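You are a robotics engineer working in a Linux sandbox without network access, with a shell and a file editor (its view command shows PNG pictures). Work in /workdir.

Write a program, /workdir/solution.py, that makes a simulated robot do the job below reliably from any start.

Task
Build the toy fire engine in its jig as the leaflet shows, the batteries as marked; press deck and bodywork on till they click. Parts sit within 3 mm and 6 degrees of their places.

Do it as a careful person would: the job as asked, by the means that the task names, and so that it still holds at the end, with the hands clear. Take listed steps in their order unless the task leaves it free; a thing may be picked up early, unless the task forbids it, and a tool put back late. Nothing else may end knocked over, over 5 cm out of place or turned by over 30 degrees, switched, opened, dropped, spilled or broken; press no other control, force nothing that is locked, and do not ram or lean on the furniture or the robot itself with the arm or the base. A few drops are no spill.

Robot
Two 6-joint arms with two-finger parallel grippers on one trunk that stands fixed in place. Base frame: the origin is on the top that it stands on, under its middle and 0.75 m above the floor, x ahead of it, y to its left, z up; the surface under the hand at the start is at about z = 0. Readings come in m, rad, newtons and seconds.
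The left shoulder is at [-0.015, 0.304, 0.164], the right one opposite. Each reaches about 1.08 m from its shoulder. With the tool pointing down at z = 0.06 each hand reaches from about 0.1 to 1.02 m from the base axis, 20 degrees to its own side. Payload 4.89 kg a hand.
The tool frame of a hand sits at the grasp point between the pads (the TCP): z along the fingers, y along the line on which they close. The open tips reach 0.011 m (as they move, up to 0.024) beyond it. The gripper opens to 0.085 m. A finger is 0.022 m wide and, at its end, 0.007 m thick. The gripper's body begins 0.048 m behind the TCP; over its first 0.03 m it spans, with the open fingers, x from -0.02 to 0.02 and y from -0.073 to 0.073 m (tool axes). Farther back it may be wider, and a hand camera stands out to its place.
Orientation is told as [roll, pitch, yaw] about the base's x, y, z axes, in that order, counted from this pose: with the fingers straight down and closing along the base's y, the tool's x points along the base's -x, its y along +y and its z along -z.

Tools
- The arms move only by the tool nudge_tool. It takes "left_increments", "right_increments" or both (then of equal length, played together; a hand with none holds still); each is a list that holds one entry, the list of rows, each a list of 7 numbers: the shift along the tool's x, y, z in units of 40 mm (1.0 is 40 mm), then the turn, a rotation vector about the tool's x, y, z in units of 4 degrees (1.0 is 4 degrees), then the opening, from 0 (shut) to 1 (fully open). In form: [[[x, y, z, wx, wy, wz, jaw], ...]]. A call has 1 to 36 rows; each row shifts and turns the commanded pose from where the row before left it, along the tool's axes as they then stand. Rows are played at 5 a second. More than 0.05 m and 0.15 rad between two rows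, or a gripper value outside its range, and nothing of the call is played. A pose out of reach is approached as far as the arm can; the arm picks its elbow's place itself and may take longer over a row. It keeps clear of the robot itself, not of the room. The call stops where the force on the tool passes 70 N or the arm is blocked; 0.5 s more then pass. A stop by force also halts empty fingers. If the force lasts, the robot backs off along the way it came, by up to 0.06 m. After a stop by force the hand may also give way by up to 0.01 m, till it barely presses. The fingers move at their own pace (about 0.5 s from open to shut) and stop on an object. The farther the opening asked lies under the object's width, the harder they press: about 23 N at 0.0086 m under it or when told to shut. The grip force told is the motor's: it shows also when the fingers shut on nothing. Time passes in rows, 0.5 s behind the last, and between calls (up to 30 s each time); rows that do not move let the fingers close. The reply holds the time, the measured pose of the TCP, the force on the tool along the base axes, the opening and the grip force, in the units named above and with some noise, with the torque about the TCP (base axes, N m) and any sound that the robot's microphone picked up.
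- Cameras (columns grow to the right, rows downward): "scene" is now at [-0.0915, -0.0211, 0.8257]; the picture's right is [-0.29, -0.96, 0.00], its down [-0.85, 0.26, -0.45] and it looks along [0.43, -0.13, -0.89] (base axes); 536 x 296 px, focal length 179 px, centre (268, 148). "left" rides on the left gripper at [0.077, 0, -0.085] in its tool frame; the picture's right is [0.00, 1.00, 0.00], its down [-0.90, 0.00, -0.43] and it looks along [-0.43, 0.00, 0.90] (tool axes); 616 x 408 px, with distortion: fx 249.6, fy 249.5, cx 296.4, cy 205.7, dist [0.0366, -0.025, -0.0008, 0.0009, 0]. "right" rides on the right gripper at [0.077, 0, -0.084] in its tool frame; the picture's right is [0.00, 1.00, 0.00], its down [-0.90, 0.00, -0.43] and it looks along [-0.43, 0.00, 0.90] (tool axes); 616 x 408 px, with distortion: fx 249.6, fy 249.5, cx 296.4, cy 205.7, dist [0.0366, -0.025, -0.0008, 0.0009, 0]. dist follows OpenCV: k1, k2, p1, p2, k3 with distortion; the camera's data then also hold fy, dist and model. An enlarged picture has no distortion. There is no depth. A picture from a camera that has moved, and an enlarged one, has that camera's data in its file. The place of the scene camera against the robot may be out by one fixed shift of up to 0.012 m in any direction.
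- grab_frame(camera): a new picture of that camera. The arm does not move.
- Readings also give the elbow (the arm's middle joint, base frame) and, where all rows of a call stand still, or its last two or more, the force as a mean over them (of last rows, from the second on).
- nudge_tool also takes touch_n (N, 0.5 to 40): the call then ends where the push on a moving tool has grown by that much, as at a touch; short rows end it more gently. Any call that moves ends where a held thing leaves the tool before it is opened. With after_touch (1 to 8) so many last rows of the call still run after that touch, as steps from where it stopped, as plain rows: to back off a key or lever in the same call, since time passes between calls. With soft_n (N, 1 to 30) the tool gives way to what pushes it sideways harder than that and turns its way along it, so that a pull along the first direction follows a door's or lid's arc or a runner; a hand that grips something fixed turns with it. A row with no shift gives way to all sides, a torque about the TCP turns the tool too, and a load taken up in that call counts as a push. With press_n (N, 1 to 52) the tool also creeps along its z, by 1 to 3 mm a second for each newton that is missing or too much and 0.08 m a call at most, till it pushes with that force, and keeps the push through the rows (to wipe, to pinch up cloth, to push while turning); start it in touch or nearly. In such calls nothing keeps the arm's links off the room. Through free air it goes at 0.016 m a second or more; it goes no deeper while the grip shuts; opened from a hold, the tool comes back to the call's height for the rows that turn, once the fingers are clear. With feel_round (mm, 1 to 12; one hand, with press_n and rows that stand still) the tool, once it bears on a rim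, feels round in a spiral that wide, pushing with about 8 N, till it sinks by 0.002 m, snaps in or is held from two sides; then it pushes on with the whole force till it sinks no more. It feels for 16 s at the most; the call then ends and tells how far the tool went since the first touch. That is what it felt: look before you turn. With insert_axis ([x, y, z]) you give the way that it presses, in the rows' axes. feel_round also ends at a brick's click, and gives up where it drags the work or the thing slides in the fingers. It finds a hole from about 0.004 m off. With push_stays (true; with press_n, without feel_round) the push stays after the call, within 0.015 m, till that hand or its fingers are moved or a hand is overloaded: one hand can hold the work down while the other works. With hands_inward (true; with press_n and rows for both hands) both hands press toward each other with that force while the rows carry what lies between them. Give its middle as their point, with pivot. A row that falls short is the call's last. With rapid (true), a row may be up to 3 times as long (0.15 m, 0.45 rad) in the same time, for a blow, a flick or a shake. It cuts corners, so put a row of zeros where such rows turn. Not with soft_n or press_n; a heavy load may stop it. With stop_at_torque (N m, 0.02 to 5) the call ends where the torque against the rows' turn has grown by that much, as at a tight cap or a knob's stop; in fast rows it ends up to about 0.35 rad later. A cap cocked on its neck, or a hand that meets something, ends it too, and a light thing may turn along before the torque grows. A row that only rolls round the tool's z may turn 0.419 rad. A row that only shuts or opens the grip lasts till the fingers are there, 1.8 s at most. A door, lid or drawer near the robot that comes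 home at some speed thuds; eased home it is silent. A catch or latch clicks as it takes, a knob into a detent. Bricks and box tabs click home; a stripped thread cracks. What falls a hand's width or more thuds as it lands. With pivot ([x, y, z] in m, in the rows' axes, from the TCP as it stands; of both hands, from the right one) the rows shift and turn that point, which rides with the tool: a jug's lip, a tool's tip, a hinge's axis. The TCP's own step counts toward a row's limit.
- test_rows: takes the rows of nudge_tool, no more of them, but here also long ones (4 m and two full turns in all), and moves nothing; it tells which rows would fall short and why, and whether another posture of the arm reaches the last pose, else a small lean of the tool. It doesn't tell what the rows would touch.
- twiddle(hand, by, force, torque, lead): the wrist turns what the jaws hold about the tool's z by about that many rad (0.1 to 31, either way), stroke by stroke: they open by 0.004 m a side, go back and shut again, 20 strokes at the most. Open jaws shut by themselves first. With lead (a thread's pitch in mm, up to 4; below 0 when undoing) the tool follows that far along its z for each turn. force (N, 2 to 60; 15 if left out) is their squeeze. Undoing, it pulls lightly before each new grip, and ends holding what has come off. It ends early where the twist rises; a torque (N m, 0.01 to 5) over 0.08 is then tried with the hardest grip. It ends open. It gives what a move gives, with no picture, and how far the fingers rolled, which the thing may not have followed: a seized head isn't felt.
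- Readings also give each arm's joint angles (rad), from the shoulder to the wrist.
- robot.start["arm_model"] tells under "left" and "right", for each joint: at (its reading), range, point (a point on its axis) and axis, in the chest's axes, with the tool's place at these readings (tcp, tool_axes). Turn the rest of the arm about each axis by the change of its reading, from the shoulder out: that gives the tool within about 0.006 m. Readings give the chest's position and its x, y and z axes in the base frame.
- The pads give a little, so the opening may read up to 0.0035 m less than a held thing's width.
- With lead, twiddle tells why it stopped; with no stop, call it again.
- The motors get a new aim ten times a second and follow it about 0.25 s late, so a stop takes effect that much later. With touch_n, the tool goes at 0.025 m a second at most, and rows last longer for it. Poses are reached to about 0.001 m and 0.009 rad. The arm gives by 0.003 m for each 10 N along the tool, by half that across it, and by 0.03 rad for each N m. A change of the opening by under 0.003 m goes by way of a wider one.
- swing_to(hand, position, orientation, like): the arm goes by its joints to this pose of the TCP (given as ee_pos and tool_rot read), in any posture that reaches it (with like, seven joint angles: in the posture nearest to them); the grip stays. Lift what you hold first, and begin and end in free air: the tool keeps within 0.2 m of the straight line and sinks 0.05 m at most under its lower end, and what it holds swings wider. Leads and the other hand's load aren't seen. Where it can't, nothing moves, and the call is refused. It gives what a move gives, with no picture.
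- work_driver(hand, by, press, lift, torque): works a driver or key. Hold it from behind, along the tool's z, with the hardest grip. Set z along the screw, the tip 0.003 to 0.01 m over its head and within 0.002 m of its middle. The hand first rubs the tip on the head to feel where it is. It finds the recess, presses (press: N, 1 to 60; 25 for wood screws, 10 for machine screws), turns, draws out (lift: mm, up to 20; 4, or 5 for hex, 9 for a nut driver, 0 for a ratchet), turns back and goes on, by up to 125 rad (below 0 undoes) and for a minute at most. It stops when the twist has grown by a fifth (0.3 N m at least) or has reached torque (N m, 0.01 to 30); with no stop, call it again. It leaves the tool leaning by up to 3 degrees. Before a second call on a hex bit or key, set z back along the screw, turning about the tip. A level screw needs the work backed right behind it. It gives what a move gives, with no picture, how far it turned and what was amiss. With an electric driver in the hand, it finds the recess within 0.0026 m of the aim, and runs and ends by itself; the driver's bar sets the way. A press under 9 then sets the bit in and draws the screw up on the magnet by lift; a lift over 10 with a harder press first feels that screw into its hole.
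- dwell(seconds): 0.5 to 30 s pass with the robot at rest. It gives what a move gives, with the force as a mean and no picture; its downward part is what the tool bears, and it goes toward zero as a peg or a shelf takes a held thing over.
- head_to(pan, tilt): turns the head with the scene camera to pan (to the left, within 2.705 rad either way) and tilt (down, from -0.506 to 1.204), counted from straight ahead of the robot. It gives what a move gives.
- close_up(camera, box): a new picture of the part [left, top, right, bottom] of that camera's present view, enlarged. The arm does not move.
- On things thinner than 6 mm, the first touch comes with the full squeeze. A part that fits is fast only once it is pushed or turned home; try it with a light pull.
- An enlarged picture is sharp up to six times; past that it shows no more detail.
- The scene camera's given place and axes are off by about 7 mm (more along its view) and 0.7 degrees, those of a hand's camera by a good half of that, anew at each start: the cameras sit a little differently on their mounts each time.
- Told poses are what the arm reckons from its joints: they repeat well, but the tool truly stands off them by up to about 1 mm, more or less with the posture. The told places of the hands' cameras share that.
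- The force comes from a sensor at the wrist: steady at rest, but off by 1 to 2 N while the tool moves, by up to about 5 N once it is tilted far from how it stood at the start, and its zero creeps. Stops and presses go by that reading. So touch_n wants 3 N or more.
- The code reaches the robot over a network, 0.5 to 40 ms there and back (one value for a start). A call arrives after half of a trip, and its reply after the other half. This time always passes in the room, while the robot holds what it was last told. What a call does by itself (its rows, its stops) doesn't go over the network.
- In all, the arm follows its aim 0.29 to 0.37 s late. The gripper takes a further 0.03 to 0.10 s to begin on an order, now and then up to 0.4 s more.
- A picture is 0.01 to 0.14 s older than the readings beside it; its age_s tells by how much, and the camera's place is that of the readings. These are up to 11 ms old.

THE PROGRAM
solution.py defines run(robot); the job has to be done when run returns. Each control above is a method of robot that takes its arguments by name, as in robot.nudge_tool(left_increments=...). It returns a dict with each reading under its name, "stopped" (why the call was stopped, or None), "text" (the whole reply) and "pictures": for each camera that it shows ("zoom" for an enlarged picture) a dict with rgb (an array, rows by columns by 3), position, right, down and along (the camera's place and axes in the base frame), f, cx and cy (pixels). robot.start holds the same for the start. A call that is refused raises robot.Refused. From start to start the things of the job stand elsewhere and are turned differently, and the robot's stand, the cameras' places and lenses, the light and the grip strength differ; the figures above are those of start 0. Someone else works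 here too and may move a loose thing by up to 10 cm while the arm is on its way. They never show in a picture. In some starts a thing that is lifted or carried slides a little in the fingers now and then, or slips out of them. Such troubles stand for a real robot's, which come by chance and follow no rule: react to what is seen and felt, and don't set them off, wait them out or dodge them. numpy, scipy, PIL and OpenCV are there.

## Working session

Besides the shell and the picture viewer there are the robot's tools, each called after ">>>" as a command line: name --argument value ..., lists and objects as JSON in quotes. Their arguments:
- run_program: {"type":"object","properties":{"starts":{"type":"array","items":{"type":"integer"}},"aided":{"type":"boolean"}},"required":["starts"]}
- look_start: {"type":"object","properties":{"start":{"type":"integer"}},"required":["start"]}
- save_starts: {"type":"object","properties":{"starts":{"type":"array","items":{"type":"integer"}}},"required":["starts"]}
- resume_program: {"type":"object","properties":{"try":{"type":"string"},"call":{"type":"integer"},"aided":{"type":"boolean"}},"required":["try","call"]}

Start 0 reads:
t: 0.0
left_ee_pos: [0.4745, -0.0087, 0.266]
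left_tool_rot: [0.0, 0.0, 0.0]
left_force: [0.0, 0.0, 0.0]
left_moment: [0.0, 0.0, 0.0]
left_grip_width: 0.0852
left_grasp_force: 0.1
left_joint angles: [0.576, 0.227, 0.0, 1.525, 1.752, 1.571, 0.576]
left_elbow: [0.1359, 0.3622, 0.578]
right_ee_pos: [0.429, -0.4889, 0.351]
right_tool_rot: [0.0, 0.0, 0.0]
right_force: [0.0, 0.0, 0.0]
right_moment: [0.0, 0.0, 0.0]
right_grip_width: 0.0852
right_grasp_force: 0.1
right_joint angles: [-0.55, -0.337, 0.0, 1.836, 1.501, 1.571, -0.55]
right_elbow: [-0.0559, -0.341, 0.5649]
chest position: [0.0002, 0.0, 0.1639]
chest axes: [[1.0, 0.0, 0.0], [0.0, 1.0, 0.0], [0.0, 0.0, 1.0]]
head pan, tilt: [-0.298, 1.108]
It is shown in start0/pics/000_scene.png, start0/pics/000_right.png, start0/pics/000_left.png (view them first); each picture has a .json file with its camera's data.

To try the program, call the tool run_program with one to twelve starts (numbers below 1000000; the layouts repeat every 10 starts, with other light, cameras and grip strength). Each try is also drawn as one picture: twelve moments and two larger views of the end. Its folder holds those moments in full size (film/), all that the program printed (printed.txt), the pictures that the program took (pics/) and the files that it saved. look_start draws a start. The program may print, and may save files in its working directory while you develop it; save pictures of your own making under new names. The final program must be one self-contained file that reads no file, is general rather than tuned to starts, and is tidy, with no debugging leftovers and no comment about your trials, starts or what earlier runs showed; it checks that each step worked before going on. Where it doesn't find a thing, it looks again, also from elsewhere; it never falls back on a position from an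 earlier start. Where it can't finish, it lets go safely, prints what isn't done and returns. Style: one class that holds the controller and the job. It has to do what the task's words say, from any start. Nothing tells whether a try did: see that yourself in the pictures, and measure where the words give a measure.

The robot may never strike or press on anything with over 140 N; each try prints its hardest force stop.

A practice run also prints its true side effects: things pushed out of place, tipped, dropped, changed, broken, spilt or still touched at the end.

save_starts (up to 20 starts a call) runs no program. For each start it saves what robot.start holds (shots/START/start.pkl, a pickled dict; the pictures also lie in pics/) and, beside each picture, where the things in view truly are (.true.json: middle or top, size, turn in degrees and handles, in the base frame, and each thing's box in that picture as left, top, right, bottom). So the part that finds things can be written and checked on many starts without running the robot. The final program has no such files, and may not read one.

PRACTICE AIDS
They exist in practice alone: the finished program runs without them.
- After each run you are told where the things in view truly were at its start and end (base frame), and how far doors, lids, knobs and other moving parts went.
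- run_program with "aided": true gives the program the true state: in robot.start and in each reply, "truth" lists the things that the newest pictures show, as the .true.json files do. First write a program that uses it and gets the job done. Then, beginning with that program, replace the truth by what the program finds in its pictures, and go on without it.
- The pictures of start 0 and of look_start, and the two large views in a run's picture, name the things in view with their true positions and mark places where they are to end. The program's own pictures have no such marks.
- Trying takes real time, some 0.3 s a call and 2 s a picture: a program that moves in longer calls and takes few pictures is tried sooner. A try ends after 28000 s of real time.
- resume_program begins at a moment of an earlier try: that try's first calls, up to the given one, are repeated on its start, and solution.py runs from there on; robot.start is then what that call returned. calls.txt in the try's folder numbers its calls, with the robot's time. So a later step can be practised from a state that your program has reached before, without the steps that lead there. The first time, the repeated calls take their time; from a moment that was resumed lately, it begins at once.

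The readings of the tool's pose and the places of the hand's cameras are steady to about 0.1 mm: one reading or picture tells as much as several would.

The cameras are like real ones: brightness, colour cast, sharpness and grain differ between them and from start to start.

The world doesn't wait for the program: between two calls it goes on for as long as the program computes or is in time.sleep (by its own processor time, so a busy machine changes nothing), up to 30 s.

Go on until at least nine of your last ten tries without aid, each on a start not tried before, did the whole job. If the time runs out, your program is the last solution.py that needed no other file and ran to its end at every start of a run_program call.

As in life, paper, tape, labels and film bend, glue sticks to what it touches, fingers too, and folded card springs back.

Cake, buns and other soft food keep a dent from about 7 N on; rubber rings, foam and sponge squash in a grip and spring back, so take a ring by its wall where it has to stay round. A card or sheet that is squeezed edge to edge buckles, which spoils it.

```bash
cd /workdir; ls -laR . | head -50; cat start0/pics/*.json; nproc; free -g
```

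```text
.:
total 16
drwxr-xr-x  4 agent agent 4096 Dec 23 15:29 .
drwxr-xr-x 22 root  root  4096 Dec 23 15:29 ..
drwxr-xr-x  2 agent agent 4096 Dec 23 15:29 pics
drwxr-xr-x  3 agent agent 4096 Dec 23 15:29 start0

./pics:
total 8
drwxr-xr-x 2 agent agent 4096 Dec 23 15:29 .
drwxr-xr-x 4 agent agent 4096 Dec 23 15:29 ..

./start0:
total 12
drwxr-xr-x 3 agent agent 4096 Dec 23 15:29 .
drwxr-xr-x 4 agent agent 4096 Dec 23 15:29 ..
drwxr-xr-x 2 agent agent 4096 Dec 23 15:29 pics

./start0/pics:
total 852
drwxr-xr-x 2 agent agent   4096 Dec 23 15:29 .
drwxr-xr-x 3 agent agent   4096 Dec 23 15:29 ..
-rw-r--r-- 1 agent agent    276 Jan  1  1970 000_left.json
-rw-r--r-- 1 agent agent 296887 Jan  1  1970 000_left.png
-rw-r--r-- 1 agent agent    272 Jan  1  1970 000_right.json
-rw-r--r-- 1 agent agent 318683 Jan  1  1970 000_right.png
-rw-r--r-- 1 agent agent    200 Jan  1  1970 000_scene.json
-rw-r--r-- 1 agent agent 229852 Jan  1  1970 000_scene.png
{"position": [0.3982, -0.0083, 0.3511], "right": [-0.0004, 1.0, -0.0004], "down": [0.9024, 0.0005, 0.4309], "along": [0.4309, -0.0003, -0.9024], "f": 249.6, "cx": 296.4, "cy": 205.7, "fy": 249.5, "dist": [0.0366, -0.025, -0.0008, 0.0009, 0], "model": "radial", "age_s": 0.076}{"position": [0.3523, -0.4888, 0.4361], "right": [-0.0006, 1.0, -0.0003], "down": [0.9024, 0.0006, 0.4311], "along": [0.4311, 0.0, -0.9024], "f": 249.6, "cx": 296.4, "cy": 205.7, "fy": 249.5, "dist": [0.0366, -0.025, -0.0008, 0.0009, 0], "model": "radial", "age_s": 0.087}{"position": [-0.0915, -0.0211, 0.8257], "right": [-0.2942, -0.9557, 0.0], "down": [-0.855, 0.2632, -0.4469], "along": [0.4271, -0.1315, -0.8946], "f": 178.6, "cx": 268.0, "cy": 148.0, "age_s": 0.106}2
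               total        used        free      shared  buff/cache   available
Mem:               3           0           3           0           0           3
Swap:              0           0           0
```

View /workdir/start0/pics/000_scene.png

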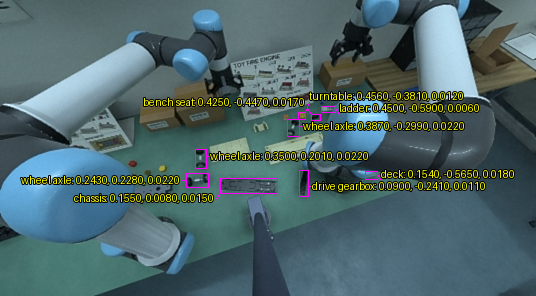

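View /workdir/start0/pics/000_right.png

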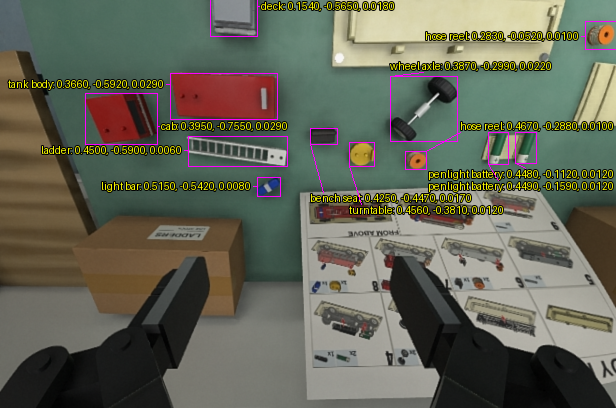

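View /workdir/start0/pics/000_left.png

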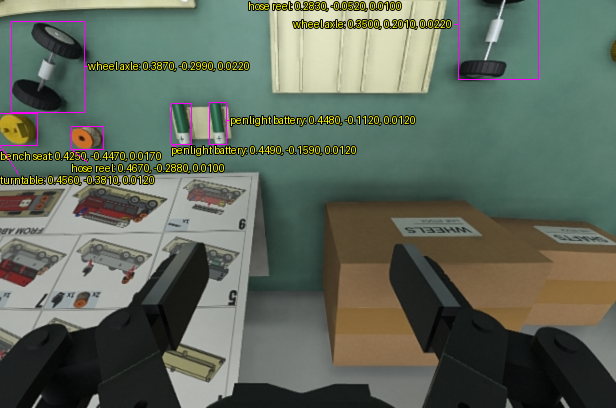

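>>> save_starts --starts '[0,1,2,3,4,5,6,7,8,9]'

```text
shots/0: start.pkl, pics/000_scene.true.json, pics/000_right.true.json, pics/000_left.true.json
shots/1: start.pkl, pics/000_scene.true.json, pics/000_right.true.json, pics/000_left.true.json
shots/2: start.pkl, pics/000_scene.true.json, pics/000_right.true.json, pics/000_left.true.json
shots/3: start.pkl, pics/000_scene.true.json, pics/000_right.true.json, pics/000_left.true.json
shots/4: start.pkl, pics/000_scene.true.json, pics/000_right.true.json, pics/000_left.true.json
shots/5: start.pkl, pics/000_scene.true.json, pics/000_right.true.json, pics/000_left.true.json
shots/6: start.pkl, pics/000_scene.true.json, pics/000_right.true.json, pics/000_left.true.json
shots/7: start.pkl, pics/000_scene.true.json, pics/000_right.true.json, pics/000_left.true.json
shots/8: start.pkl, pics/000_scene.true.json, pics/000_right.true.json, pics/000_left.true.json
shots/9: start.pkl, pics/000_scene.true.json, pics/000_right.true.json, pics/000_left.true.json
```

>>> look_start --start 1

```text
t: 0.0
left_ee_pos: [0.3887, -0.0194, 0.3478]
left_tool_rot: [0.0, 0.0, 0.002]
left_force: [0.0, 0.0, 0.0]
left_moment: [0.0, 0.0, 0.0]
left_grip_width: 0.0851
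left_grasp_force: 0.1
left_joint angles: [0.681, 0.094, 0.0, 1.47, 1.564, 1.569, 0.682]
left_elbow: [0.087, 0.3888, 0.587]
right_ee_pos: [0.4846, -0.5764, 0.3138]
right_tool_rot: [-0.002, -0.002, 0.0]
right_force: [0.0, 0.0, 0.0]
right_moment: [0.0, 0.0, 0.0]
right_grip_width: 0.0851
right_grasp_force: 0.1
right_joint angles: [-0.653, -0.14, 0.0, 1.785, 1.648, 1.573, -0.654]
right_elbow: [0.0169, -0.3791, 0.5851]
chest position: [-0.0, -0.0001, 0.164]
chest axes: [[1.0, -0.0002, 0.0], [0.0002, 1.0, 0.0], [0.0, 0.0, 1.0]]
head pan, tilt: [-0.445, 1.115]
pictures: runs/002_start1/pics/000_scene.png, runs/002_start1/pics/000_right.png, runs/002_start1/pics/000_left.png
```

```bash
cd /workdir; ls -R shots/0; cat shots/0/pics/*.true.json; python3 -c "
import pickle
d=pickle.load(open('shots/0/start.pkl','rb'))
for k,v in d.items():
    if k!='pictures': print(k,':',v)
for k,v in d['pictures'].items(): print(k,{a:(b if a!='rgb' else b.shape) for a,b in v.items()})
"; python3 -V; pip list 2>/dev/null
```

```text
shots/0:
pics
start.pkl

shots/0/pics:
000_left.json
000_left.png
000_left.true.json
000_right.json
000_right.png
000_right.true.json
000_scene.json
000_scene.png
000_scene.true.json
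{"time_s": 0.0, "things": [{"name": "chassis", "centre": [0.155, 0.008, 0.015], "size": [0.26, 0.056, 0.03], "yaw": 69.0, "tilt": 0, "foot_top_z": [0.0, 0.03]}, {"name": "wheel axle", "centre": [0.243, 0.228, 0.022], "size": [0.043, 0.086, 0.043], "yaw": -3.0, "tilt": 0, "foot_top_z": [0.0, 0.043]}, {"name": "wheel axle", "centre": [0.35, 0.201, 0.022], "size": [0.043, 0.086, 0.043], "yaw": -94.0, "tilt": 0, "foot_top_z": [0.0, 0.043], "box": [458, -27, 538, 79]}, {"name": "wheel axle", "centre": [0.387, -0.299, 0.022], "size": [0.043, 0.086, 0.043], "yaw": 50.0, "tilt": 0, "foot_top_z": [0.0, 0.043], "box": [11, 21, 84, 112]}, {"name": "drive gearbox", "centre": [0.09, -0.241, 0.011], "size": [0.114, 0.026, 0.021], "yaw": -31.0, "tilt": 0, "foot_top_z": [0.0, 0.021]}, {"name": "penlight battery", "centre": [0.448, -0.112, 0.012], "size": [0.05, 0.014, 0.014], "yaw": 1.0, "tilt": 9, "foot_top_z": [0.004, 0.02], "box": [209, 102, 226, 144]}, {"name": "penlight battery", "centre": [0.449, -0.159, 0.012], "size": [0.05, 0.014, 0.014], "yaw": 1.0, "tilt": 9, "foot_top_z": [0.004, 0.02], "box": [171, 103, 191, 144]}, {"name": "bench seat", "centre": [0.425, -0.447, 0.017], "size": [0.022, 0.04, 0.033], "yaw": 2.0, "tilt": 0, "foot_top_z": [0.0, 0.033], "box": [-44, 96, -14, 117]}, {"name": "hose reel", "centre": [0.467, -0.288, 0.01], "size": [0.026, 0.026, 0.02], "yaw": -73.0, "tilt": 0, "foot_top_z": [0.0, 0.02], "box": [71, 126, 103, 149]}, {"name": "hose reel", "centre": [0.283, -0.052, 0.01], "size": [0.026, 0.026, 0.02], "yaw": 94.0, "tilt": 0, "foot_top_z": [0.0, 0.02], "box": [248, -34, 269, -28]}, {"name": "deck", "centre": [0.154, -0.565, 0.018], "size": [0.266, 0.056, 0.035], "yaw": -4.0, "tilt": 0, "foot_top_z": [0.0, 0.035]}, {"name": "cab", "centre": [0.395, -0.755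, 0.029], "size": [0.062, 0.056, 0.058], "yaw": 7.0, "tilt": 0, "foot_top_z": [0.0, 0.059]}, {"name": "light bar", "centre": [0.515, -0.542, 0.008], "size": [0.014, 0.044, 0.015], "yaw": -149.0, "tilt": 0, "foot_top_z": [0.0, 0.015]}, {"name": "tank body", "centre": [0.366, -0.592, 0.029], "size": [0.142, 0.056, 0.058], "yaw": 88.0, "tilt": 0, "foot_top_z": [0.0, 0.058]}, {"name": "turntable", "centre": [0.456, -0.381, 0.012], "size": [0.038, 0.038, 0.024], "yaw": -90.0, "tilt": 0, "foot_top_z": [0.0, 0.024], "box": [-1, 113, 37, 145]}, {"name": "ladder", "centre": [0.45, -0.59, 0.006], "size": [0.164, 0.026, 0.012], "yaw": -98.0, "tilt": 0, "foot_top_z": [0.0, 0.012]}]}{"time_s": 0.0, "things": [{"name": "chassis", "centre": [0.155, 0.008, 0.015], "size": [0.26, 0.056, 0.03], "yaw": 69.0, "tilt": 0, "foot_top_z": [0.0, 0.03]}, {"name": "wheel axle", "centre": [0.243, 0.228, 0.022], "size": [0.043, 0.086, 0.043], "yaw": -3.0, "tilt": 0, "foot_top_z": [0.0, 0.043]}, {"name": "wheel axle", "centre": [0.35, 0.201, 0.022], "size": [0.043, 0.086, 0.043], "yaw": -94.0, "tilt": 0, "foot_top_z": [0.0, 0.043]}, {"name": "wheel axle", "centre": [0.387, -0.299, 0.022], "size": [0.043, 0.086, 0.043], "yaw": 50.0, "tilt": 0, "foot_top_z": [0.0, 0.043], "box": [390, 76, 457, 141]}, {"name": "drive gearbox", "centre": [0.09, -0.241, 0.011], "size": [0.114, 0.026, 0.021], "yaw": -31.0, "tilt": 0, "foot_top_z": [0.0, 0.021]}, {"name": "penlight battery", "centre": [0.448, -0.112, 0.012], "size": [0.05, 0.014, 0.014], "yaw": 1.0, "tilt": 9, "foot_top_z": [0.004, 0.02], "box": [515, 132, 536, 163]}, {"name": "penlight battery", "centre": [0.449, -0.159, 0.012], "size": [0.05, 0.014, 0.014], "yaw": 1.0, "tilt": 9, "foot_top_z": [0.004, 0.02], "box": [488, 132, 508, 164]}, {"name": "bench seat",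 "centre": [0.425, -0.447, 0.017], "size": [0.022, 0.04, 0.033], "yaw": 2.0, "tilt": 0, "foot_top_z": [0.0, 0.033], "box": [310, 128, 337, 144]}, {"name": "hose reel", "centre": [0.467, -0.288, 0.01], "size": [0.026, 0.026, 0.02], "yaw": -73.0, "tilt": 0, "foot_top_z": [0.0, 0.02], "box": [405, 151, 426, 169]}, {"name": "hose reel", "centre": [0.283, -0.052, 0.01], "size": [0.026, 0.026, 0.02], "yaw": 94.0, "tilt": 0, "foot_top_z": [0.0, 0.02], "box": [585, 21, 616, 49]}, {"name": "deck", "centre": [0.154, -0.565, 0.018], "size": [0.266, 0.056, 0.035], "yaw": -4.0, "tilt": 0, "foot_top_z": [0.0, 0.035], "box": [210, -34, 257, 36]}, {"name": "cab", "centre": [0.395, -0.755, 0.029], "size": [0.062, 0.056, 0.058], "yaw": 7.0, "tilt": 0, "foot_top_z": [0.0, 0.059], "box": [85, 93, 157, 144]}, {"name": "light bar", "centre": [0.515, -0.542, 0.008], "size": [0.014, 0.044, 0.015], "yaw": -149.0, "tilt": 0, "foot_top_z": [0.0, 0.015], "box": [257, 177, 280, 196]}, {"name": "tank body", "centre": [0.366, -0.592, 0.029], "size": [0.142, 0.056, 0.058], "yaw": 88.0, "tilt": 0, "foot_top_z": [0.0, 0.058], "box": [170, 73, 277, 119]}, {"name": "turntable", "centre": [0.456, -0.381, 0.012], "size": [0.038, 0.038, 0.024], "yaw": -90.0, "tilt": 0, "foot_top_z": [0.0, 0.024], "box": [349, 142, 374, 166]}, {"name": "ladder", "centre": [0.45, -0.59, 0.006], "size": [0.164, 0.026, 0.012], "yaw": -98.0, "tilt": 0, "foot_top_z": [0.0, 0.012], "box": [188, 136, 287, 166]}]}{"time_s": 0.0, "things": [{"name": "chassis", "centre": [0.155, 0.008, 0.015], "size": [0.26, 0.056, 0.03], "yaw": 69.0, "tilt": 0, "foot_top_z": [0.0, 0.03], "box": [220, 178, 277, 193]}, {"name": "wheel axle", "centre": [0.243, 0.228, 0.022], "size": [0.043, 0.086, 0.043], "yaw": -3.0, "tilt": 0, "foot_top_z": [0.0, 0.043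], "box": [186, 173, 208, 187]}, {"name": "wheel axle", "centre": [0.35, 0.201, 0.022], "size": [0.043, 0.086, 0.043], "yaw": -94.0, "tilt": 0, "foot_top_z": [0.0, 0.043], "box": [195, 149, 206, 168]}, {"name": "wheel axle", "centre": [0.387, -0.299, 0.022], "size": [0.043, 0.086, 0.043], "yaw": 50.0, "tilt": 0, "foot_top_z": [0.0, 0.043], "box": [287, 119, 299, 136]}, {"name": "drive gearbox", "centre": [0.09, -0.241, 0.011], "size": [0.114, 0.026, 0.021], "yaw": -31.0, "tilt": 0, "foot_top_z": [0.0, 0.021], "box": [299, 170, 308, 196]}, {"name": "penlight battery", "centre": [0.448, -0.112, 0.012], "size": [0.05, 0.014, 0.014], "yaw": 1.0, "tilt": 9, "foot_top_z": [0.004, 0.02]}, {"name": "penlight battery", "centre": [0.449, -0.159, 0.012], "size": [0.05, 0.014, 0.014], "yaw": 1.0, "tilt": 9, "foot_top_z": [0.004, 0.02]}, {"name": "bench seat", "centre": [0.425, -0.447, 0.017], "size": [0.022, 0.04, 0.033], "yaw": 2.0, "tilt": 0, "foot_top_z": [0.0, 0.033], "box": [311, 114, 320, 120]}, {"name": "hose reel", "centre": [0.467, -0.288, 0.01], "size": [0.026, 0.026, 0.02], "yaw": -73.0, "tilt": 0, "foot_top_z": [0.0, 0.02]}, {"name": "hose reel", "centre": [0.283, -0.052, 0.01], "size": [0.026, 0.026, 0.02], "yaw": 94.0, "tilt": 0, "foot_top_z": [0.0, 0.02]}, {"name": "deck", "centre": [0.154, -0.565, 0.018], "size": [0.266, 0.056, 0.035], "yaw": -4.0, "tilt": 0, "foot_top_z": [0.0, 0.035], "box": [365, 171, 377, 179]}, {"name": "cab", "centre": [0.395, -0.755, 0.029], "size": [0.062, 0.056, 0.058], "yaw": 7.0, "tilt": 0, "foot_top_z": [0.0, 0.059]}, {"name": "light bar", "centre": [0.515, -0.542, 0.008], "size": [0.014, 0.044, 0.015], "yaw": -149.0, "tilt": 0, "foot_top_z": [0.0, 0.015]}, {"name": "tank body", "centre": [0.366, -0.592, 0.029], "size": [0.142, 0.056, 0.058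], "yaw": 88.0, "tilt": 0, "foot_top_z": [0.0, 0.058]}, {"name": "turntable", "centre": [0.456, -0.381, 0.012], "size": [0.038, 0.038, 0.024], "yaw": -90.0, "tilt": 0, "foot_top_z": [0.0, 0.024], "box": [298, 112, 305, 119]}, {"name": "ladder", "centre": [0.45, -0.59, 0.006], "size": [0.164, 0.026, 0.012], "yaw": -98.0, "tilt": 0, "foot_top_z": [0.0, 0.012], "box": [321, 106, 335, 112]}]}stopped : None
text : t: 0.0
left_ee_pos: [0.4745, -0.0087, 0.266]
left_tool_rot: [0.0, 0.0, 0.0]
left_force: [0.0, 0.0, 0.0]
left_moment: [0.0, 0.0, 0.0]
left_grip_width: 0.0852
left_grasp_force: 0.1
left_joint angles: [0.576, 0.227, 0.0, 1.525, 1.752, 1.571, 0.576]
left_elbow: [0.1359, 0.3622, 0.578]
right_ee_pos: [0.429, -0.4889, 0.351]
right_tool_rot: [0.0, 0.0, 0.0]
right_force: [0.0, 0.0, 0.0]
right_moment: [0.0, 0.0, 0.0]
right_grip_width: 0.0852
right_grasp_force: 0.1
right_joint angles: [-0.55, -0.337, 0.0, 1.836, 1.501, 1.571, -0.55]
right_elbow: [-0.0559, -0.341, 0.5649]
chest position: [0.0002, 0.0, 0.1639]
chest axes: [[1.0, 0.0, 0.0], [0.0, 1.0, 0.0], [0.0, 0.0, 1.0]]
head pan, tilt: [-0.298, 1.108]
t : 0.0
left_ee_pos : [0.4745, -0.0087, 0.266]
left_tool_rot : [0.0, 0.0, 0.0]
left_force : [0.0, 0.0, 0.0]
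left_moment : [0.0, 0.0, 0.0]
left_grip_width : 0.0852
left_grasp_force : 0.1
left_joint angles : [0.576, 0.227, 0.0, 1.525, 1.752, 1.571, 0.576]
left_elbow : [0.1359, 0.3622, 0.578]
right_ee_pos : [0.429, -0.4889, 0.351]
right_tool_rot : [0.0, 0.0, 0.0]
right_force : [0.0, 0.0, 0.0]
right_moment : [0.0, 0.0, 0.0]
right_grip_width : 0.0852
right_grasp_force : 0.1
right_joint angles : [-0.55, -0.337, 0.0, 1.836, 1.501, 1.571, -0.55]
right_elbow : [-0.0559, -0.341, 0.5649]
chest position : [0.0002, 0.0, 0.1639]
chest axes : [[1.0, 0.0, 0.0], [0.0, 1.0, 0.0], [0.0, 0.0, 1.0]]
head pan, tilt : [-0.298, 1.108]
arm_model : {'left': {'at': [0.57526, 0.22602, 0.0, 1.52472, 1.75144, 1.57027, 0.57544], 'range': [[-2.96706, 2.96706], [-1.65806, 1.95477], [0.0, 0.0], [0.03491, 2.86234], [-1.15192, 4.76475], [-2.96706, 2.96706], [-3.05433, 3.05433]], 'point': [[0.06, 0.42, 0.0], [-0.0151, 0.3042, 0.0], [-0.0151, 0.3042, 0.0], [0.1361, 0.3623, 0.4142], [0.4597, 0.1525, 0.344], [0.3906, 0.0459, 0.344], [0.4745, -0.0086, 0.2441]], 'axis': [[0.0, 0.0, -1.0], [0.5441, 0.839, 0.0], [0.0, 0.0, 0.0], [0.5441, 0.839, 0.0], [-0.5441, -0.839, 0.0], [0.839, -0.5441, 0.0006], [-0.0003, 0.0008, 1.0]], 'slides': [False, False, False, False, False, False, False], 'tcp': [0.4746, -0.0087, 0.1021], 'tool_axes': [[-1.0, -0.0002, -0.0003], [-0.0002, 1.0, -0.0008], [0.0003, -0.0008, -1.0]]}, 'right': {'at': [-0.54943, -0.3365, 0.0, 1.83661, 1.50046, 1.57097, -0.54995], 'range': [[-2.96706, 2.96706], [-1.65806, 1.95477], [0.0, 0.0], [0.03491, 2.86234], [-1.15192, 4.76475], [-2.96706, 2.96706], [-3.05433, 3.05433]], 'point': [[0.06, -0.42, 0.0], [0.1321, -0.3023, 0.0], [0.1321, -0.3023, 0.0], [-0.056, -0.3408, 0.4012], [0.2775, -0.5449, 0.4289], [0.3438, -0.4366, 0.4289], [0.4291, -0.4889, 0.329]], 'axis':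 [[0.0, 0.0, 1.0], [0.5221, 0.8529, 0.0], [0.0, 0.0, 0.0], [0.5221, 0.8529, 0.0], [-0.5221, -0.8529, 0.0], [-0.8529, 0.5221, -0.0005], [0.0003, -0.0004, -1.0]], 'slides': [False, False, False, False, False, False, False], 'tcp': [0.4291, -0.4889, 0.1869], 'tool_axes': [[-1.0, -0.0005, -0.0003], [-0.0005, 1.0, -0.0004], [0.0003, -0.0004, -1.0]]}}
scene {'position': array([-0.0915, -0.0211,  0.8257]), 'right': array([-0.2942, -0.9557,  0.    ]), 'down': array([-0.855 ,  0.2632, -0.4469]), 'along': array([ 0.4271, -0.1315, -0.8946]), 'f': 178.6, 'cx': 268.0, 'cy': 148.0, 'age_s': 0.106, 'rgb': (296, 536, 3)}
right {'position': array([ 0.3523, -0.4888,  0.4361]), 'right': array([-6.e-04,  1.e+00, -3.e-04]), 'down': array([9.024e-01, 6.000e-04, 4.311e-01]), 'along': array([ 0.4311,  0.    , -0.9024]), 'f': 249.6, 'cx': 296.4, 'cy': 205.7, 'fy': 249.5, 'dist': array([ 0.0366, -0.025 , -0.0008,  0.0009,  0.    ]), 'model': 'radial', 'age_s': 0.087, 'rgb': (408, 616, 3)}
left {'position': array([ 0.3982, -0.0083,  0.3511]), 'right': array([-4.e-04,  1.e+00, -4.e-04]), 'down': array([9.024e-01, 5.000e-04, 4.309e-01]), 'along': array([ 4.309e-01, -3.000e-04, -9.024e-01]), 'f': 249.6, 'cx': 296.4, 'cy': 205.7, 'fy': 249.5, 'dist': array([ 0.0366, -0.025 , -0.0008,  0.0009,  0.    ]), 'model': 'radial', 'age_s': 0.076, 'rgb': (408, 616, 3)}
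Python 3.13.15
```

View /workdir/runs/002_start1/pics/000_scene.png

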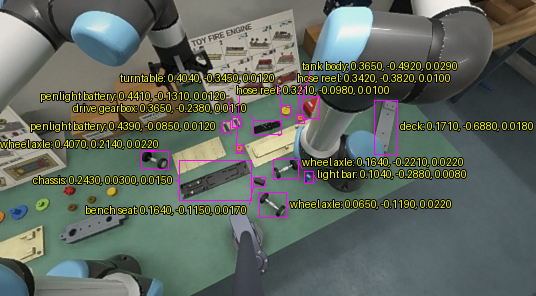

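```bash
cd /workdir; mkdir -p dev; cat > dev/lay.py <<'E'
import json,pickle,glob,numpy as np,cv2
ims=[]
for s in range(10):
    d=pickle.load(open(f'shots/{s}/start.pkl','rb'))
    t=json.load(open(f'shots/{s}/pics/000_scene.true.json'))['things']
    print('start',s,d['left_ee_pos'],d['right_ee_pos'],d['head pan, tilt'],d['chest position'],[ (k,v['rgb'].shape,v['f'],v.get('dist')) for k,v in d['pictures'].items()])
    for x in t: print('   ',x['name'],x['centre'],x['yaw'],x['tilt'],x['size'], {k:v for k,v in x.items() if k not in ('name','centre','yaw','tilt','size','box','foot_top_z')})
    ims.append(d['pictures'])
def sheet(k,name,cols=2):
    L=[cv2.resize(p[k]['rgb'],(804,444) if k=='scene' else (616,408),interpolation=cv2.INTER_CUBIC) for p in ims]
    rows=[np.hstack(L[i:i+cols]) for i in range(0,10,cols)]
    cv2.imwrite(name,np.vstack(rows)[:,:,::-1])
sheet('scene','dev/scenes.png');sheet('right','dev/rights.png');sheet('left','dev/lefts.png')
E
python3 dev/lay.py; python3 -c "import cv2,scipy,numpy,PIL;print(cv2.__version__,scipy.__version__,numpy.__version__,PIL.__version__)"; python3 -c "import matplotlib"; python3 -c "import numba"; python3 -c "import sklearn"; python3 -c "import torch"; which gcc g++ cc
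```

```text
start 0 [0.4745, -0.0087, 0.266] [0.429, -0.4889, 0.351] [-0.298, 1.108] [0.0002, 0.0, 0.1639] [('scene', (296, 536, 3), 178.6, None), ('right', (408, 616, 3), 249.6, array([ 0.0366, -0.025 , -0.0008,  0.0009,  0.    ])), ('left', (408, 616, 3), 249.6, array([ 0.0366, -0.025 , -0.0008,  0.0009,  0.    ]))]
    chassis [0.155, 0.008, 0.015] 69.0 0 [0.26, 0.056, 0.03] {}
    wheel axle [0.243, 0.228, 0.022] -3.0 0 [0.043, 0.086, 0.043] {}
    wheel axle [0.35, 0.201, 0.022] -94.0 0 [0.043, 0.086, 0.043] {}
    wheel axle [0.387, -0.299, 0.022] 50.0 0 [0.043, 0.086, 0.043] {}
    drive gearbox [0.09, -0.241, 0.011] -31.0 0 [0.114, 0.026, 0.021] {}
    penlight battery [0.448, -0.112, 0.012] 1.0 9 [0.05, 0.014, 0.014] {}
    penlight battery [0.449, -0.159, 0.012] 1.0 9 [0.05, 0.014, 0.014] {}
    bench seat [0.425, -0.447, 0.017] 2.0 0 [0.022, 0.04, 0.033] {}
    hose reel [0.467, -0.288, 0.01] -73.0 0 [0.026, 0.026, 0.02] {}
    hose reel [0.283, -0.052, 0.01] 94.0 0 [0.026, 0.026, 0.02] {}
    deck [0.154, -0.565, 0.018] -4.0 0 [0.266, 0.056, 0.035] {}
    cab [0.395, -0.755, 0.029] 7.0 0 [0.062, 0.056, 0.058] {}
    light bar [0.515, -0.542, 0.008] -149.0 0 [0.014, 0.044, 0.015] {}
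    tank body [0.366, -0.592, 0.029] 88.0 0 [0.142, 0.056, 0.058] {}
    turntable [0.456, -0.381, 0.012] -90.0 0 [0.038, 0.038, 0.024] {}
    ladder [0.45, -0.59, 0.006] -98.0 0 [0.164, 0.026, 0.012] {}
start 1 [0.3887, -0.0194, 0.3478] [0.4846, -0.5764, 0.3138] [-0.445, 1.115] [-0.0, -0.0001, 0.164] [('scene', (296, 536, 3), 232.2, None), ('right', (408, 616, 3), 249.6, array([ 0.0366, -0.025 , -0.0008,  0.0009,  0.    ])), ('left', (408, 616, 3), 249.6, array([ 0.0366, -0.025 , -0.0008,  0.0009,  0.    ]))]
    chassis [0.243, 0.03, 0.015] -92.0 0 [0.26, 0.056, 0.03] {}
    wheel axle [0.407, 0.214, 0.022] 132.0 0 [0.043, 0.086, 0.043] {}
    wheel axle [0.065, -0.119, 0.022] 117.0 0 [0.043, 0.086, 0.043] {}
    wheel axle [0.164, -0.221, 0.022] -177.0 0 [0.043, 0.086, 0.043] {}
    drive gearbox [0.365, -0.238, 0.011] -97.0 0 [0.114, 0.026, 0.021] {}
    penlight battery [0.439, -0.085, 0.012] 2.0 9 [0.05, 0.014, 0.014] {}
    penlight battery [0.441, -0.131, 0.012] 2.0 9 [0.05, 0.014, 0.014] {}
    bench seat [0.164, -0.115, 0.017] -45.0 0 [0.022, 0.04, 0.033] {}
    hose reel [0.321, -0.098, 0.01] -9.0 0 [0.026, 0.026, 0.02] {}
    hose reel [0.342, -0.382, 0.01] 64.0 0 [0.026, 0.026, 0.02] {}
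    deck [0.171, -0.688, 0.018] -48.0 0 [0.266, 0.056, 0.035] {}
    cab [0.353, -0.702, 0.029] 52.0 0 [0.062, 0.056, 0.058] {}
    light bar [0.104, -0.288, 0.008] 31.0 0 [0.014, 0.044, 0.015] {}
    tank body [0.365, -0.492, 0.029] 92.0 0 [0.142, 0.056, 0.058] {}
    turntable [0.404, -0.345, 0.012] 131.0 0 [0.038, 0.038, 0.024] {}
    ladder [0.48, -0.621, 0.006] -68.0 0 [0.164, 0.026, 0.012] {}
start 2 [0.5609, -0.006, 0.3095] [0.2063, -0.9228, 0.3064] [-0.595, 1.138] [-0.0001, 0.0, 0.1638] [('scene', (296, 536, 3), 207.0, None), ('right', (408, 616, 3), 249.6, array([ 0.0366, -0.025 , -0.0008,  0.0009,  0.    ])), ('left', (408, 616, 3), 249.6, array([ 0.0366, -0.025 , -0.0008,  0.0009,  0.    ]))]
    chassis [0.112, -0.178, 0.015] 42.0 0 [0.26, 0.056, 0.03] {}
    wheel axle [0.372, -0.437, 0.022] -143.0 0 [0.043, 0.086, 0.043] {}
    wheel axle [0.153, -0.598, 0.022] 172.0 0 [0.043, 0.086, 0.043] {}
    wheel axle [0.486, -0.217, 0.022] -164.0 0 [0.043, 0.086, 0.043] {}
    drive gearbox [0.419, -0.566, 0.011] 105.0 0 [0.114, 0.026, 0.021] {}
    penlight battery [0.468, -0.415, 0.012] -8.0 9 [0.05, 0.014, 0.014] {}
    penlight battery [0.462, -0.461, 0.012] -8.0 9 [0.05, 0.014, 0.014] {}
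    hose reel [0.454, -0.314, 0.01] -12.0 0 [0.026, 0.026, 0.02] {}
    hose reel [0.487, -0.838, 0.01] 109.0 0 [0.026, 0.026, 0.02] {}
    deck [0.107, -0.958, 0.018] 85.0 0 [0.266, 0.056, 0.035] {}
    cab [0.352, -0.983, 0.029] -103.0 0 [0.062, 0.056, 0.058] {}
    light bar [0.489, -0.621, 0.008] 113.0 0 [0.014, 0.044, 0.015] {}
    tank body [0.274, -0.823, 0.029] -123.0 0 [0.142, 0.056, 0.058] {}
    turntable [0.353, -0.685, 0.012] 16.0 0 [0.038, 0.038, 0.024] {}
    ladder [0.414, -0.833, 0.006] -97.0 0 [0.164, 0.026, 0.012] {}
    carton of shafts [0.655, 0.06, 0.045] -93.0 0 [0.17, 0.13, 0.09] {}
start 3 [0.4942, 0.2663, 0.3106] [0.5252, -0.1971, 0.3086] [0.093, 1.14] [-0.0001, -0.0, 0.164] [('scene', (296, 536, 3), 218.6, None), ('right', (408, 616, 3), 249.6, array([ 0.0366, -0.025 , -0.0008,  0.0009,  0.    ])), ('left', (408, 616, 3), 249.6, array([ 0.0366, -0.025 , -0.0008,  0.0009,  0.    ]))]
    chassis [0.262, 0.386, 0.015] -82.0 0 [0.26, 0.056, 0.03] {}
    wheel axle [0.509, 0.48, 0.022] 18.0 125 [0.043, 0.086, 0.043] {}
    wheel axle [0.041, 0.25, 0.022] -146.0 0 [0.043, 0.086, 0.043] {}
    wheel axle [0.061, 0.125, 0.022] 77.0 0 [0.043, 0.086, 0.043] {}
    drive gearbox [0.376, 0.102, 0.011] -89.0 0 [0.114, 0.026, 0.021] {}
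    penlight battery [0.463, 0.204, 0.012] 8.0 9 [0.05, 0.014, 0.014] {}
    penlight battery [0.47, 0.158, 0.012] 8.0 9 [0.05, 0.014, 0.014] {}
    bench seat [0.085, 0.026, 0.017] -8.0 0 [0.022, 0.04, 0.033] {}
    hose reel [0.555, 0.275, 0.01] 172.0 0 [0.026, 0.026, 0.02] {}
    hose reel [0.521, -0.338, 0.01] 98.0 0 [0.026, 0.026, 0.02] {}
    deck [0.223, -0.346, 0.018] -106.0 0 [0.266, 0.056, 0.035] {}
    cab [0.479, -0.456, 0.029] -49.0 0 [0.062, 0.056, 0.058] {}
    light bar [0.29, -0.167, 0.008] -95.0 0 [0.014, 0.044, 0.015] {}
    tank body [0.428, -0.225, 0.029] -79.0 0 [0.142, 0.056, 0.058] {}
    turntable [0.192, -0.033, 0.012] -40.0 0 [0.038, 0.038, 0.024] {}
    ladder [0.42, -0.1, 0.006] -169.0 0 [0.164, 0.026, 0.012] {}
start 4 [0.5608, -0.0223, 0.3068] [0.473, -0.5294, 0.3092] [-0.37, 1.114] [0.0002, -0.0, 0.1639] [('scene', (296, 536, 3), 241.1, None), ('right', (408, 616, 3), 249.6, array([ 0.0366, -0.025 , -0.0008,  0.0009,  0.    ])), ('left', (408, 616, 3), 249.6, array([ 0.0366, -0.025 , -0.0008,  0.0009,  0.    ]))]
    chassis [0.179, 0.112, 0.015] 78.0 0 [0.26, 0.056, 0.03] {}
    wheel axle [0.259, 0.176, 0.022] -12.0 167 [0.043, 0.086, 0.043] {}
    wheel axle [0.453, 0.227, 0.022] -55.0 0 [0.043, 0.086, 0.043] {}
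    wheel axle [0.374, -0.092, 0.022] 177.0 0 [0.043, 0.086, 0.043] {}
    drive gearbox [0.16, -0.119, 0.011] 85.0 0 [0.114, 0.026, 0.021] {}
    penlight battery [0.46, -0.107, 0.012] -6.0 9 [0.05, 0.014, 0.014] {}
    penlight battery [0.455, -0.153, 0.012] -6.0 9 [0.05, 0.014, 0.014] {}
    bench seat [0.468, -0.616, 0.017] 167.0 0 [0.022, 0.04, 0.033] {}
    hose reel [0.21, -0.262, 0.01] -176.0 0 [0.026, 0.026, 0.02] {}
    hose reel [0.46, 0.018, 0.01] 165.0 0 [0.026, 0.026, 0.02] {}
    deck [0.354, -0.63, 0.018] -84.0 0 [0.266, 0.056, 0.035] {}
    cab [0.413, -0.356, 0.029] 37.0 0 [0.062, 0.056, 0.058] {}
    light bar [0.384, -0.273, 0.008] -99.0 0 [0.014, 0.044, 0.015] {}
    tank body [0.086, -0.622, 0.029] 111.0 0 [0.142, 0.056, 0.058] {}
    turntable [0.446, -0.713, 0.012] -110.0 0 [0.038, 0.038, 0.024] {}
    ladder [0.488, -0.383, 0.006] -90.0 0 [0.164, 0.026, 0.012] {}
start 5 [0.4284, 0.4436, 0.319] [0.3836, 0.0597, 0.3117] [0.321, 1.114] [0.0001, 0.0001, 0.1638] [('scene', (296, 536, 3), 187.3, None), ('right', (408, 616, 3), 249.6, array([ 0.0366, -0.025 , -0.0008,  0.0009,  0.    ])), ('left', (408, 616, 3), 249.6, array([ 0.0366, -0.025 , -0.0008,  0.0009,  0.    ]))]
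    chassis [0.21, 0.343, 0.015] 70.0 0 [0.26, 0.056, 0.03] {}
    wheel axle [0.343, 0.608, 0.024] -149.0 12 [0.043, 0.086, 0.043] {}
    wheel axle [0.461, 0.58, 0.022] -89.0 17 [0.043, 0.086, 0.043] {}
    wheel axle [0.404, 0.414, 0.024] 6.0 12 [0.043, 0.086, 0.043] {}
    drive gearbox [0.349, 0.257, 0.011] 109.0 0 [0.114, 0.026, 0.021] {}
    penlight battery [0.433, 0.257, 0.012] -5.0 9 [0.05, 0.014, 0.014] {}
    penlight battery [0.429, 0.211, 0.012] -5.0 9 [0.05, 0.014, 0.014] {}
    bench seat [0.381, 0.087, 0.017] 38.0 0 [0.022, 0.04, 0.033] {}
    hose reel [0.434, 0.013, 0.01] -74.0 0 [0.026, 0.026, 0.02] {}
    hose reel [0.202, -0.033, 0.01] -51.0 0 [0.026, 0.026, 0.02] {}
    deck [0.129, -0.143, 0.018] -93.0 0 [0.266, 0.056, 0.035] {}
    cab [0.293, -0.369, 0.029] -83.0 0 [0.062, 0.056, 0.058] {}
    light bar [0.188, 0.176, 0.008] 83.0 0 [0.014, 0.044, 0.015] {}
    tank body [0.289, -0.166, 0.029] -118.0 0 [0.142, 0.056, 0.058] {}
    turntable [0.51, -0.176, 0.012] 180.0 0 [0.038, 0.038, 0.024] {}
    ladder [0.41, -0.137, 0.006] -72.0 0 [0.164, 0.026, 0.012] {}
start 6 [0.4721, -0.0472, 0.2658] [0.5293, -0.594, 0.3179] [-0.712, 1.011] [-0.0, 0.0001, 0.1639] [('scene', (296, 536, 3), 217.8, None), ('right', (408, 616, 3), 249.6, array([ 0.0366, -0.025 , -0.0008,  0.0009,  0.    ])), ('left', (408, 616, 3), 249.6, array([ 0.0366, -0.025 , -0.0008,  0.0009,  0.    ]))]
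    chassis [0.164, -0.119, 0.015] 68.0 0 [0.26, 0.056, 0.03] {}
    wheel axle [0.488, 0.113, 0.022] 67.0 0 [0.043, 0.086, 0.043] {}
    wheel axle [0.22, 0.107, 0.022] 79.0 0 [0.043, 0.086, 0.043] {}
    wheel axle [0.461, -0.002, 0.022] 170.0 0 [0.043, 0.086, 0.043] {}
    drive gearbox [0.355, -0.168, 0.011] -82.0 0 [0.114, 0.026, 0.021] {}
    penlight battery [0.467, -0.139, 0.012] -3.0 9 [0.05, 0.014, 0.014] {}
    penlight battery [0.465, -0.185, 0.012] -3.0 9 [0.05, 0.014, 0.014] {}
    bench seat [0.459, -0.37, 0.017] -60.0 0 [0.022, 0.04, 0.033] {}
    hose reel [0.4, -0.331, 0.01] -103.0 0 [0.026, 0.026, 0.02] {}
    hose reel [0.342, -0.305, 0.01] -19.0 0 [0.026, 0.026, 0.02] {}
    deck [0.251, -0.614, 0.018] 86.0 0 [0.266, 0.056, 0.035] {}
    cab [0.148, -0.607, 0.029] 67.0 0 [0.062, 0.056, 0.058] {}
    light bar [0.48, -0.46, 0.008] -131.0 0 [0.014, 0.044, 0.015] {}
    tank body [0.381, -0.585, 0.029] 47.0 0 [0.142, 0.056, 0.058] {}
    turntable [0.408, -0.459, 0.012] 139.0 0 [0.038, 0.038, 0.024] {}
    battery rest [0.466, -0.162, 0.004] -93.0 0 [0.074, 0.04, 0.008] {}
start 7 [0.5604, -0.0092, 0.3172] [0.4218, -0.4376, 0.3205] [-0.833, 1.025] [0.0, 0.0001, 0.164] [('scene', (296, 536, 3), 195.9, None), ('right', (408, 616, 3), 249.6, array([ 0.0366, -0.025 , -0.0008,  0.0009,  0.    ])), ('left', (408, 616, 3), 249.6, array([ 0.0366, -0.025 , -0.0008,  0.0009,  0.    ]))]
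    chassis [0.136, -0.215, 0.015] -11.0 0 [0.26, 0.056, 0.03] {}
    wheel axle [0.201, -0.012, 0.022] 58.0 0 [0.043, 0.086, 0.043] {}
    wheel axle [0.438, -0.011, 0.022] -118.0 0 [0.043, 0.086, 0.043] {}
    wheel axle [0.349, -0.255, 0.024] -5.0 12 [0.043, 0.086, 0.043] {}
    drive gearbox [0.478, -0.157, 0.011] 119.0 0 [0.114, 0.026, 0.021] {}
    penlight battery [0.43, -0.41, 0.012] 24.0 9 [0.05, 0.014, 0.014] {}
    penlight battery [0.448, -0.452, 0.012] 24.0 9 [0.05, 0.014, 0.014] {}
    bench seat [0.204, -0.525, 0.017] -10.0 0 [0.022, 0.04, 0.033] {}
    hose reel [0.518, -0.729, 0.01] 25.0 0 [0.026, 0.026, 0.02] {}
    hose reel [0.208, -0.703, 0.01] 167.0 0 [0.026, 0.026, 0.02] {}
    cab [0.395, -0.604, 0.029] -176.0 0 [0.062, 0.056, 0.058] {}
    light bar [0.414, -0.331, 0.008] -78.0 0 [0.014, 0.044, 0.015] {}
    tank body [0.359, -0.746, 0.029] -61.0 0 [0.142, 0.056, 0.058] {}
    turntable [0.46, -0.747, 0.012] 69.0 0 [0.038, 0.038, 0.024] {}
    ladder [0.277, -0.912, 0.006] -22.0 0 [0.164, 0.026, 0.012] {}
    carton of wheels [0.64, -0.06, 0.075] -89.0 0 [0.21, 0.16, 0.15] {}
start 8 [0.4745, -0.0214, 0.2642] [0.6536, -0.2819, 0.2637] [-0.41, 1.075] [0.0001, 0.0001, 0.1639] [('scene', (296, 536, 3), 232.8, None), ('right', (408, 616, 3), 249.6, array([ 0.0366, -0.025 , -0.0008,  0.0009,  0.    ])), ('left', (408, 616, 3), 249.6, array([ 0.0366, -0.025 , -0.0008,  0.0009,  0.    ]))]
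    chassis [0.165, 0.004, 0.015] 82.0 0 [0.26, 0.056, 0.03] {}
    wheel axle [0.232, 0.224, 0.022] -89.0 0 [0.043, 0.086, 0.043] {}
    wheel axle [0.313, -0.027, 0.024] 160.0 4 [0.043, 0.086, 0.043] {}
    wheel axle [0.491, 0.124, 0.022] -141.0 0 [0.043, 0.086, 0.043] {}
    drive gearbox [0.368, -0.178, 0.011] -76.0 0 [0.114, 0.026, 0.021] {}
    penlight battery [0.47, -0.147, 0.012] 12.0 9 [0.05, 0.014, 0.014] {}
    penlight battery [0.48, -0.192, 0.012] 12.0 9 [0.05, 0.014, 0.014] {}
    bench seat [0.196, -0.243, 0.017] 90.0 0 [0.022, 0.04, 0.033] {}
    hose reel [0.43, -0.33, 0.01] -117.0 0 [0.026, 0.026, 0.02] {}
    hose reel [0.404, -0.084, 0.01] -11.0 0 [0.026, 0.026, 0.02] {}
    deck [0.147, -0.622, 0.018] 134.0 0 [0.266, 0.056, 0.035] {}
    light bar [0.355, -0.293, 0.008] -44.0 0 [0.014, 0.044, 0.015] {}
    tank body [0.522, -0.508, 0.029] 2.0 0 [0.142, 0.056, 0.058] {}
    turntable [0.381, -0.407, 0.012] 173.0 0 [0.038, 0.038, 0.024] {}
    ladder [0.113, -0.272, 0.006] 112.0 0 [0.164, 0.026, 0.012] {}
    leaflet [0.627, -0.209, 0.133] -91.0 0 [0.42, 0.193, 0.265] {}
start 9 [0.3842, -0.0579, 0.3445] [0.3494, -0.9004, 0.2558] [-0.766, 1.072] [0.0001, 0.0001, 0.164] [('scene', (296, 536, 3), 185.5, None), ('right', (408, 616, 3), 249.6, array([ 0.0366, -0.025 , -0.0008,  0.0009,  0.    ])), ('left', (408, 616, 3), 249.6, array([ 0.0366, -0.025 , -0.0008,  0.0009,  0.    ]))]
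    chassis [0.097, -0.224, 0.015] -150.0 0 [0.26, 0.056, 0.03] {}
    wheel axle [0.309, -0.108, 0.022] 96.0 0 [0.043, 0.086, 0.043] {}
    wheel axle [0.47, -0.197, 0.022] 60.0 0 [0.043, 0.086, 0.043] {}
    wheel axle [0.23, -0.313, 0.022] -40.0 174 [0.043, 0.086, 0.043] {}
    drive gearbox [0.385, -0.518, 0.011] -101.0 0 [0.114, 0.026, 0.021] {}
    penlight battery [0.472, -0.393, 0.012] 3.0 9 [0.05, 0.014, 0.014] {}
    penlight battery [0.475, -0.439, 0.012] 3.0 9 [0.05, 0.014, 0.014] {}
    bench seat [0.511, -0.29, 0.017] 159.0 0 [0.022, 0.04, 0.033] {}
    hose reel [0.345, -0.709, 0.01] -9.0 0 [0.026, 0.026, 0.02] {}
    deck [0.255, -0.876, 0.018] -89.0 0 [0.266, 0.056, 0.035] {}
    cab [0.446, -0.997, 0.029] 155.0 0 [0.062, 0.056, 0.058] {}
    tank body [0.344, -0.863, 0.029] -90.0 0 [0.142, 0.056, 0.058] {}
    turntable [0.479, -0.593, 0.012] -69.0 0 [0.038, 0.038, 0.024] {}
    ladder [0.483, -0.866, 0.006] -145.0 0 [0.164, 0.026, 0.012] {}
    motor cap [0.355, 0.085, 0.008] -90.0 0 [0.031, 0.031, 0.016] {}
    carton of ladders [0.65, -1.02, 0.055] -92.0 0 [0.24, 0.14, 0.11] {}
4.12.0 1.16.1 2.3.5 12.3.0Traceback (most recent call last):
  File "<string>", line 1, in <module>
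    import matplotlib
ModuleNotFoundError: No module named 'matplotlib'
Traceback (most recent call last):
  File "<string>", line 1, in <module>
    import numba
ModuleNotFoundError: No module named 'numba'
Traceback (most recent call last):
  File "<string>", line 1, in <module>
    import sklearn
ModuleNotFoundError: No module named 'sklearn'
Traceback (most recent call last):
  File "<string>", line 1, in <module>
    import torch
ModuleNotFoundError: No module named 'torch'
which: no gcc in (/usr/local/sbin:/usr/local/bin:/usr/sbin:/usr/bin:/sbin:/bin)
which: no g++ in (/usr/local/sbin:/usr/local/bin:/usr/sbin:/usr/bin:/sbin:/bin)
which: no cc in (/usr/local/sbin:/usr/local/bin:/usr/sbin:/usr/bin:/sbin:/bin)
```

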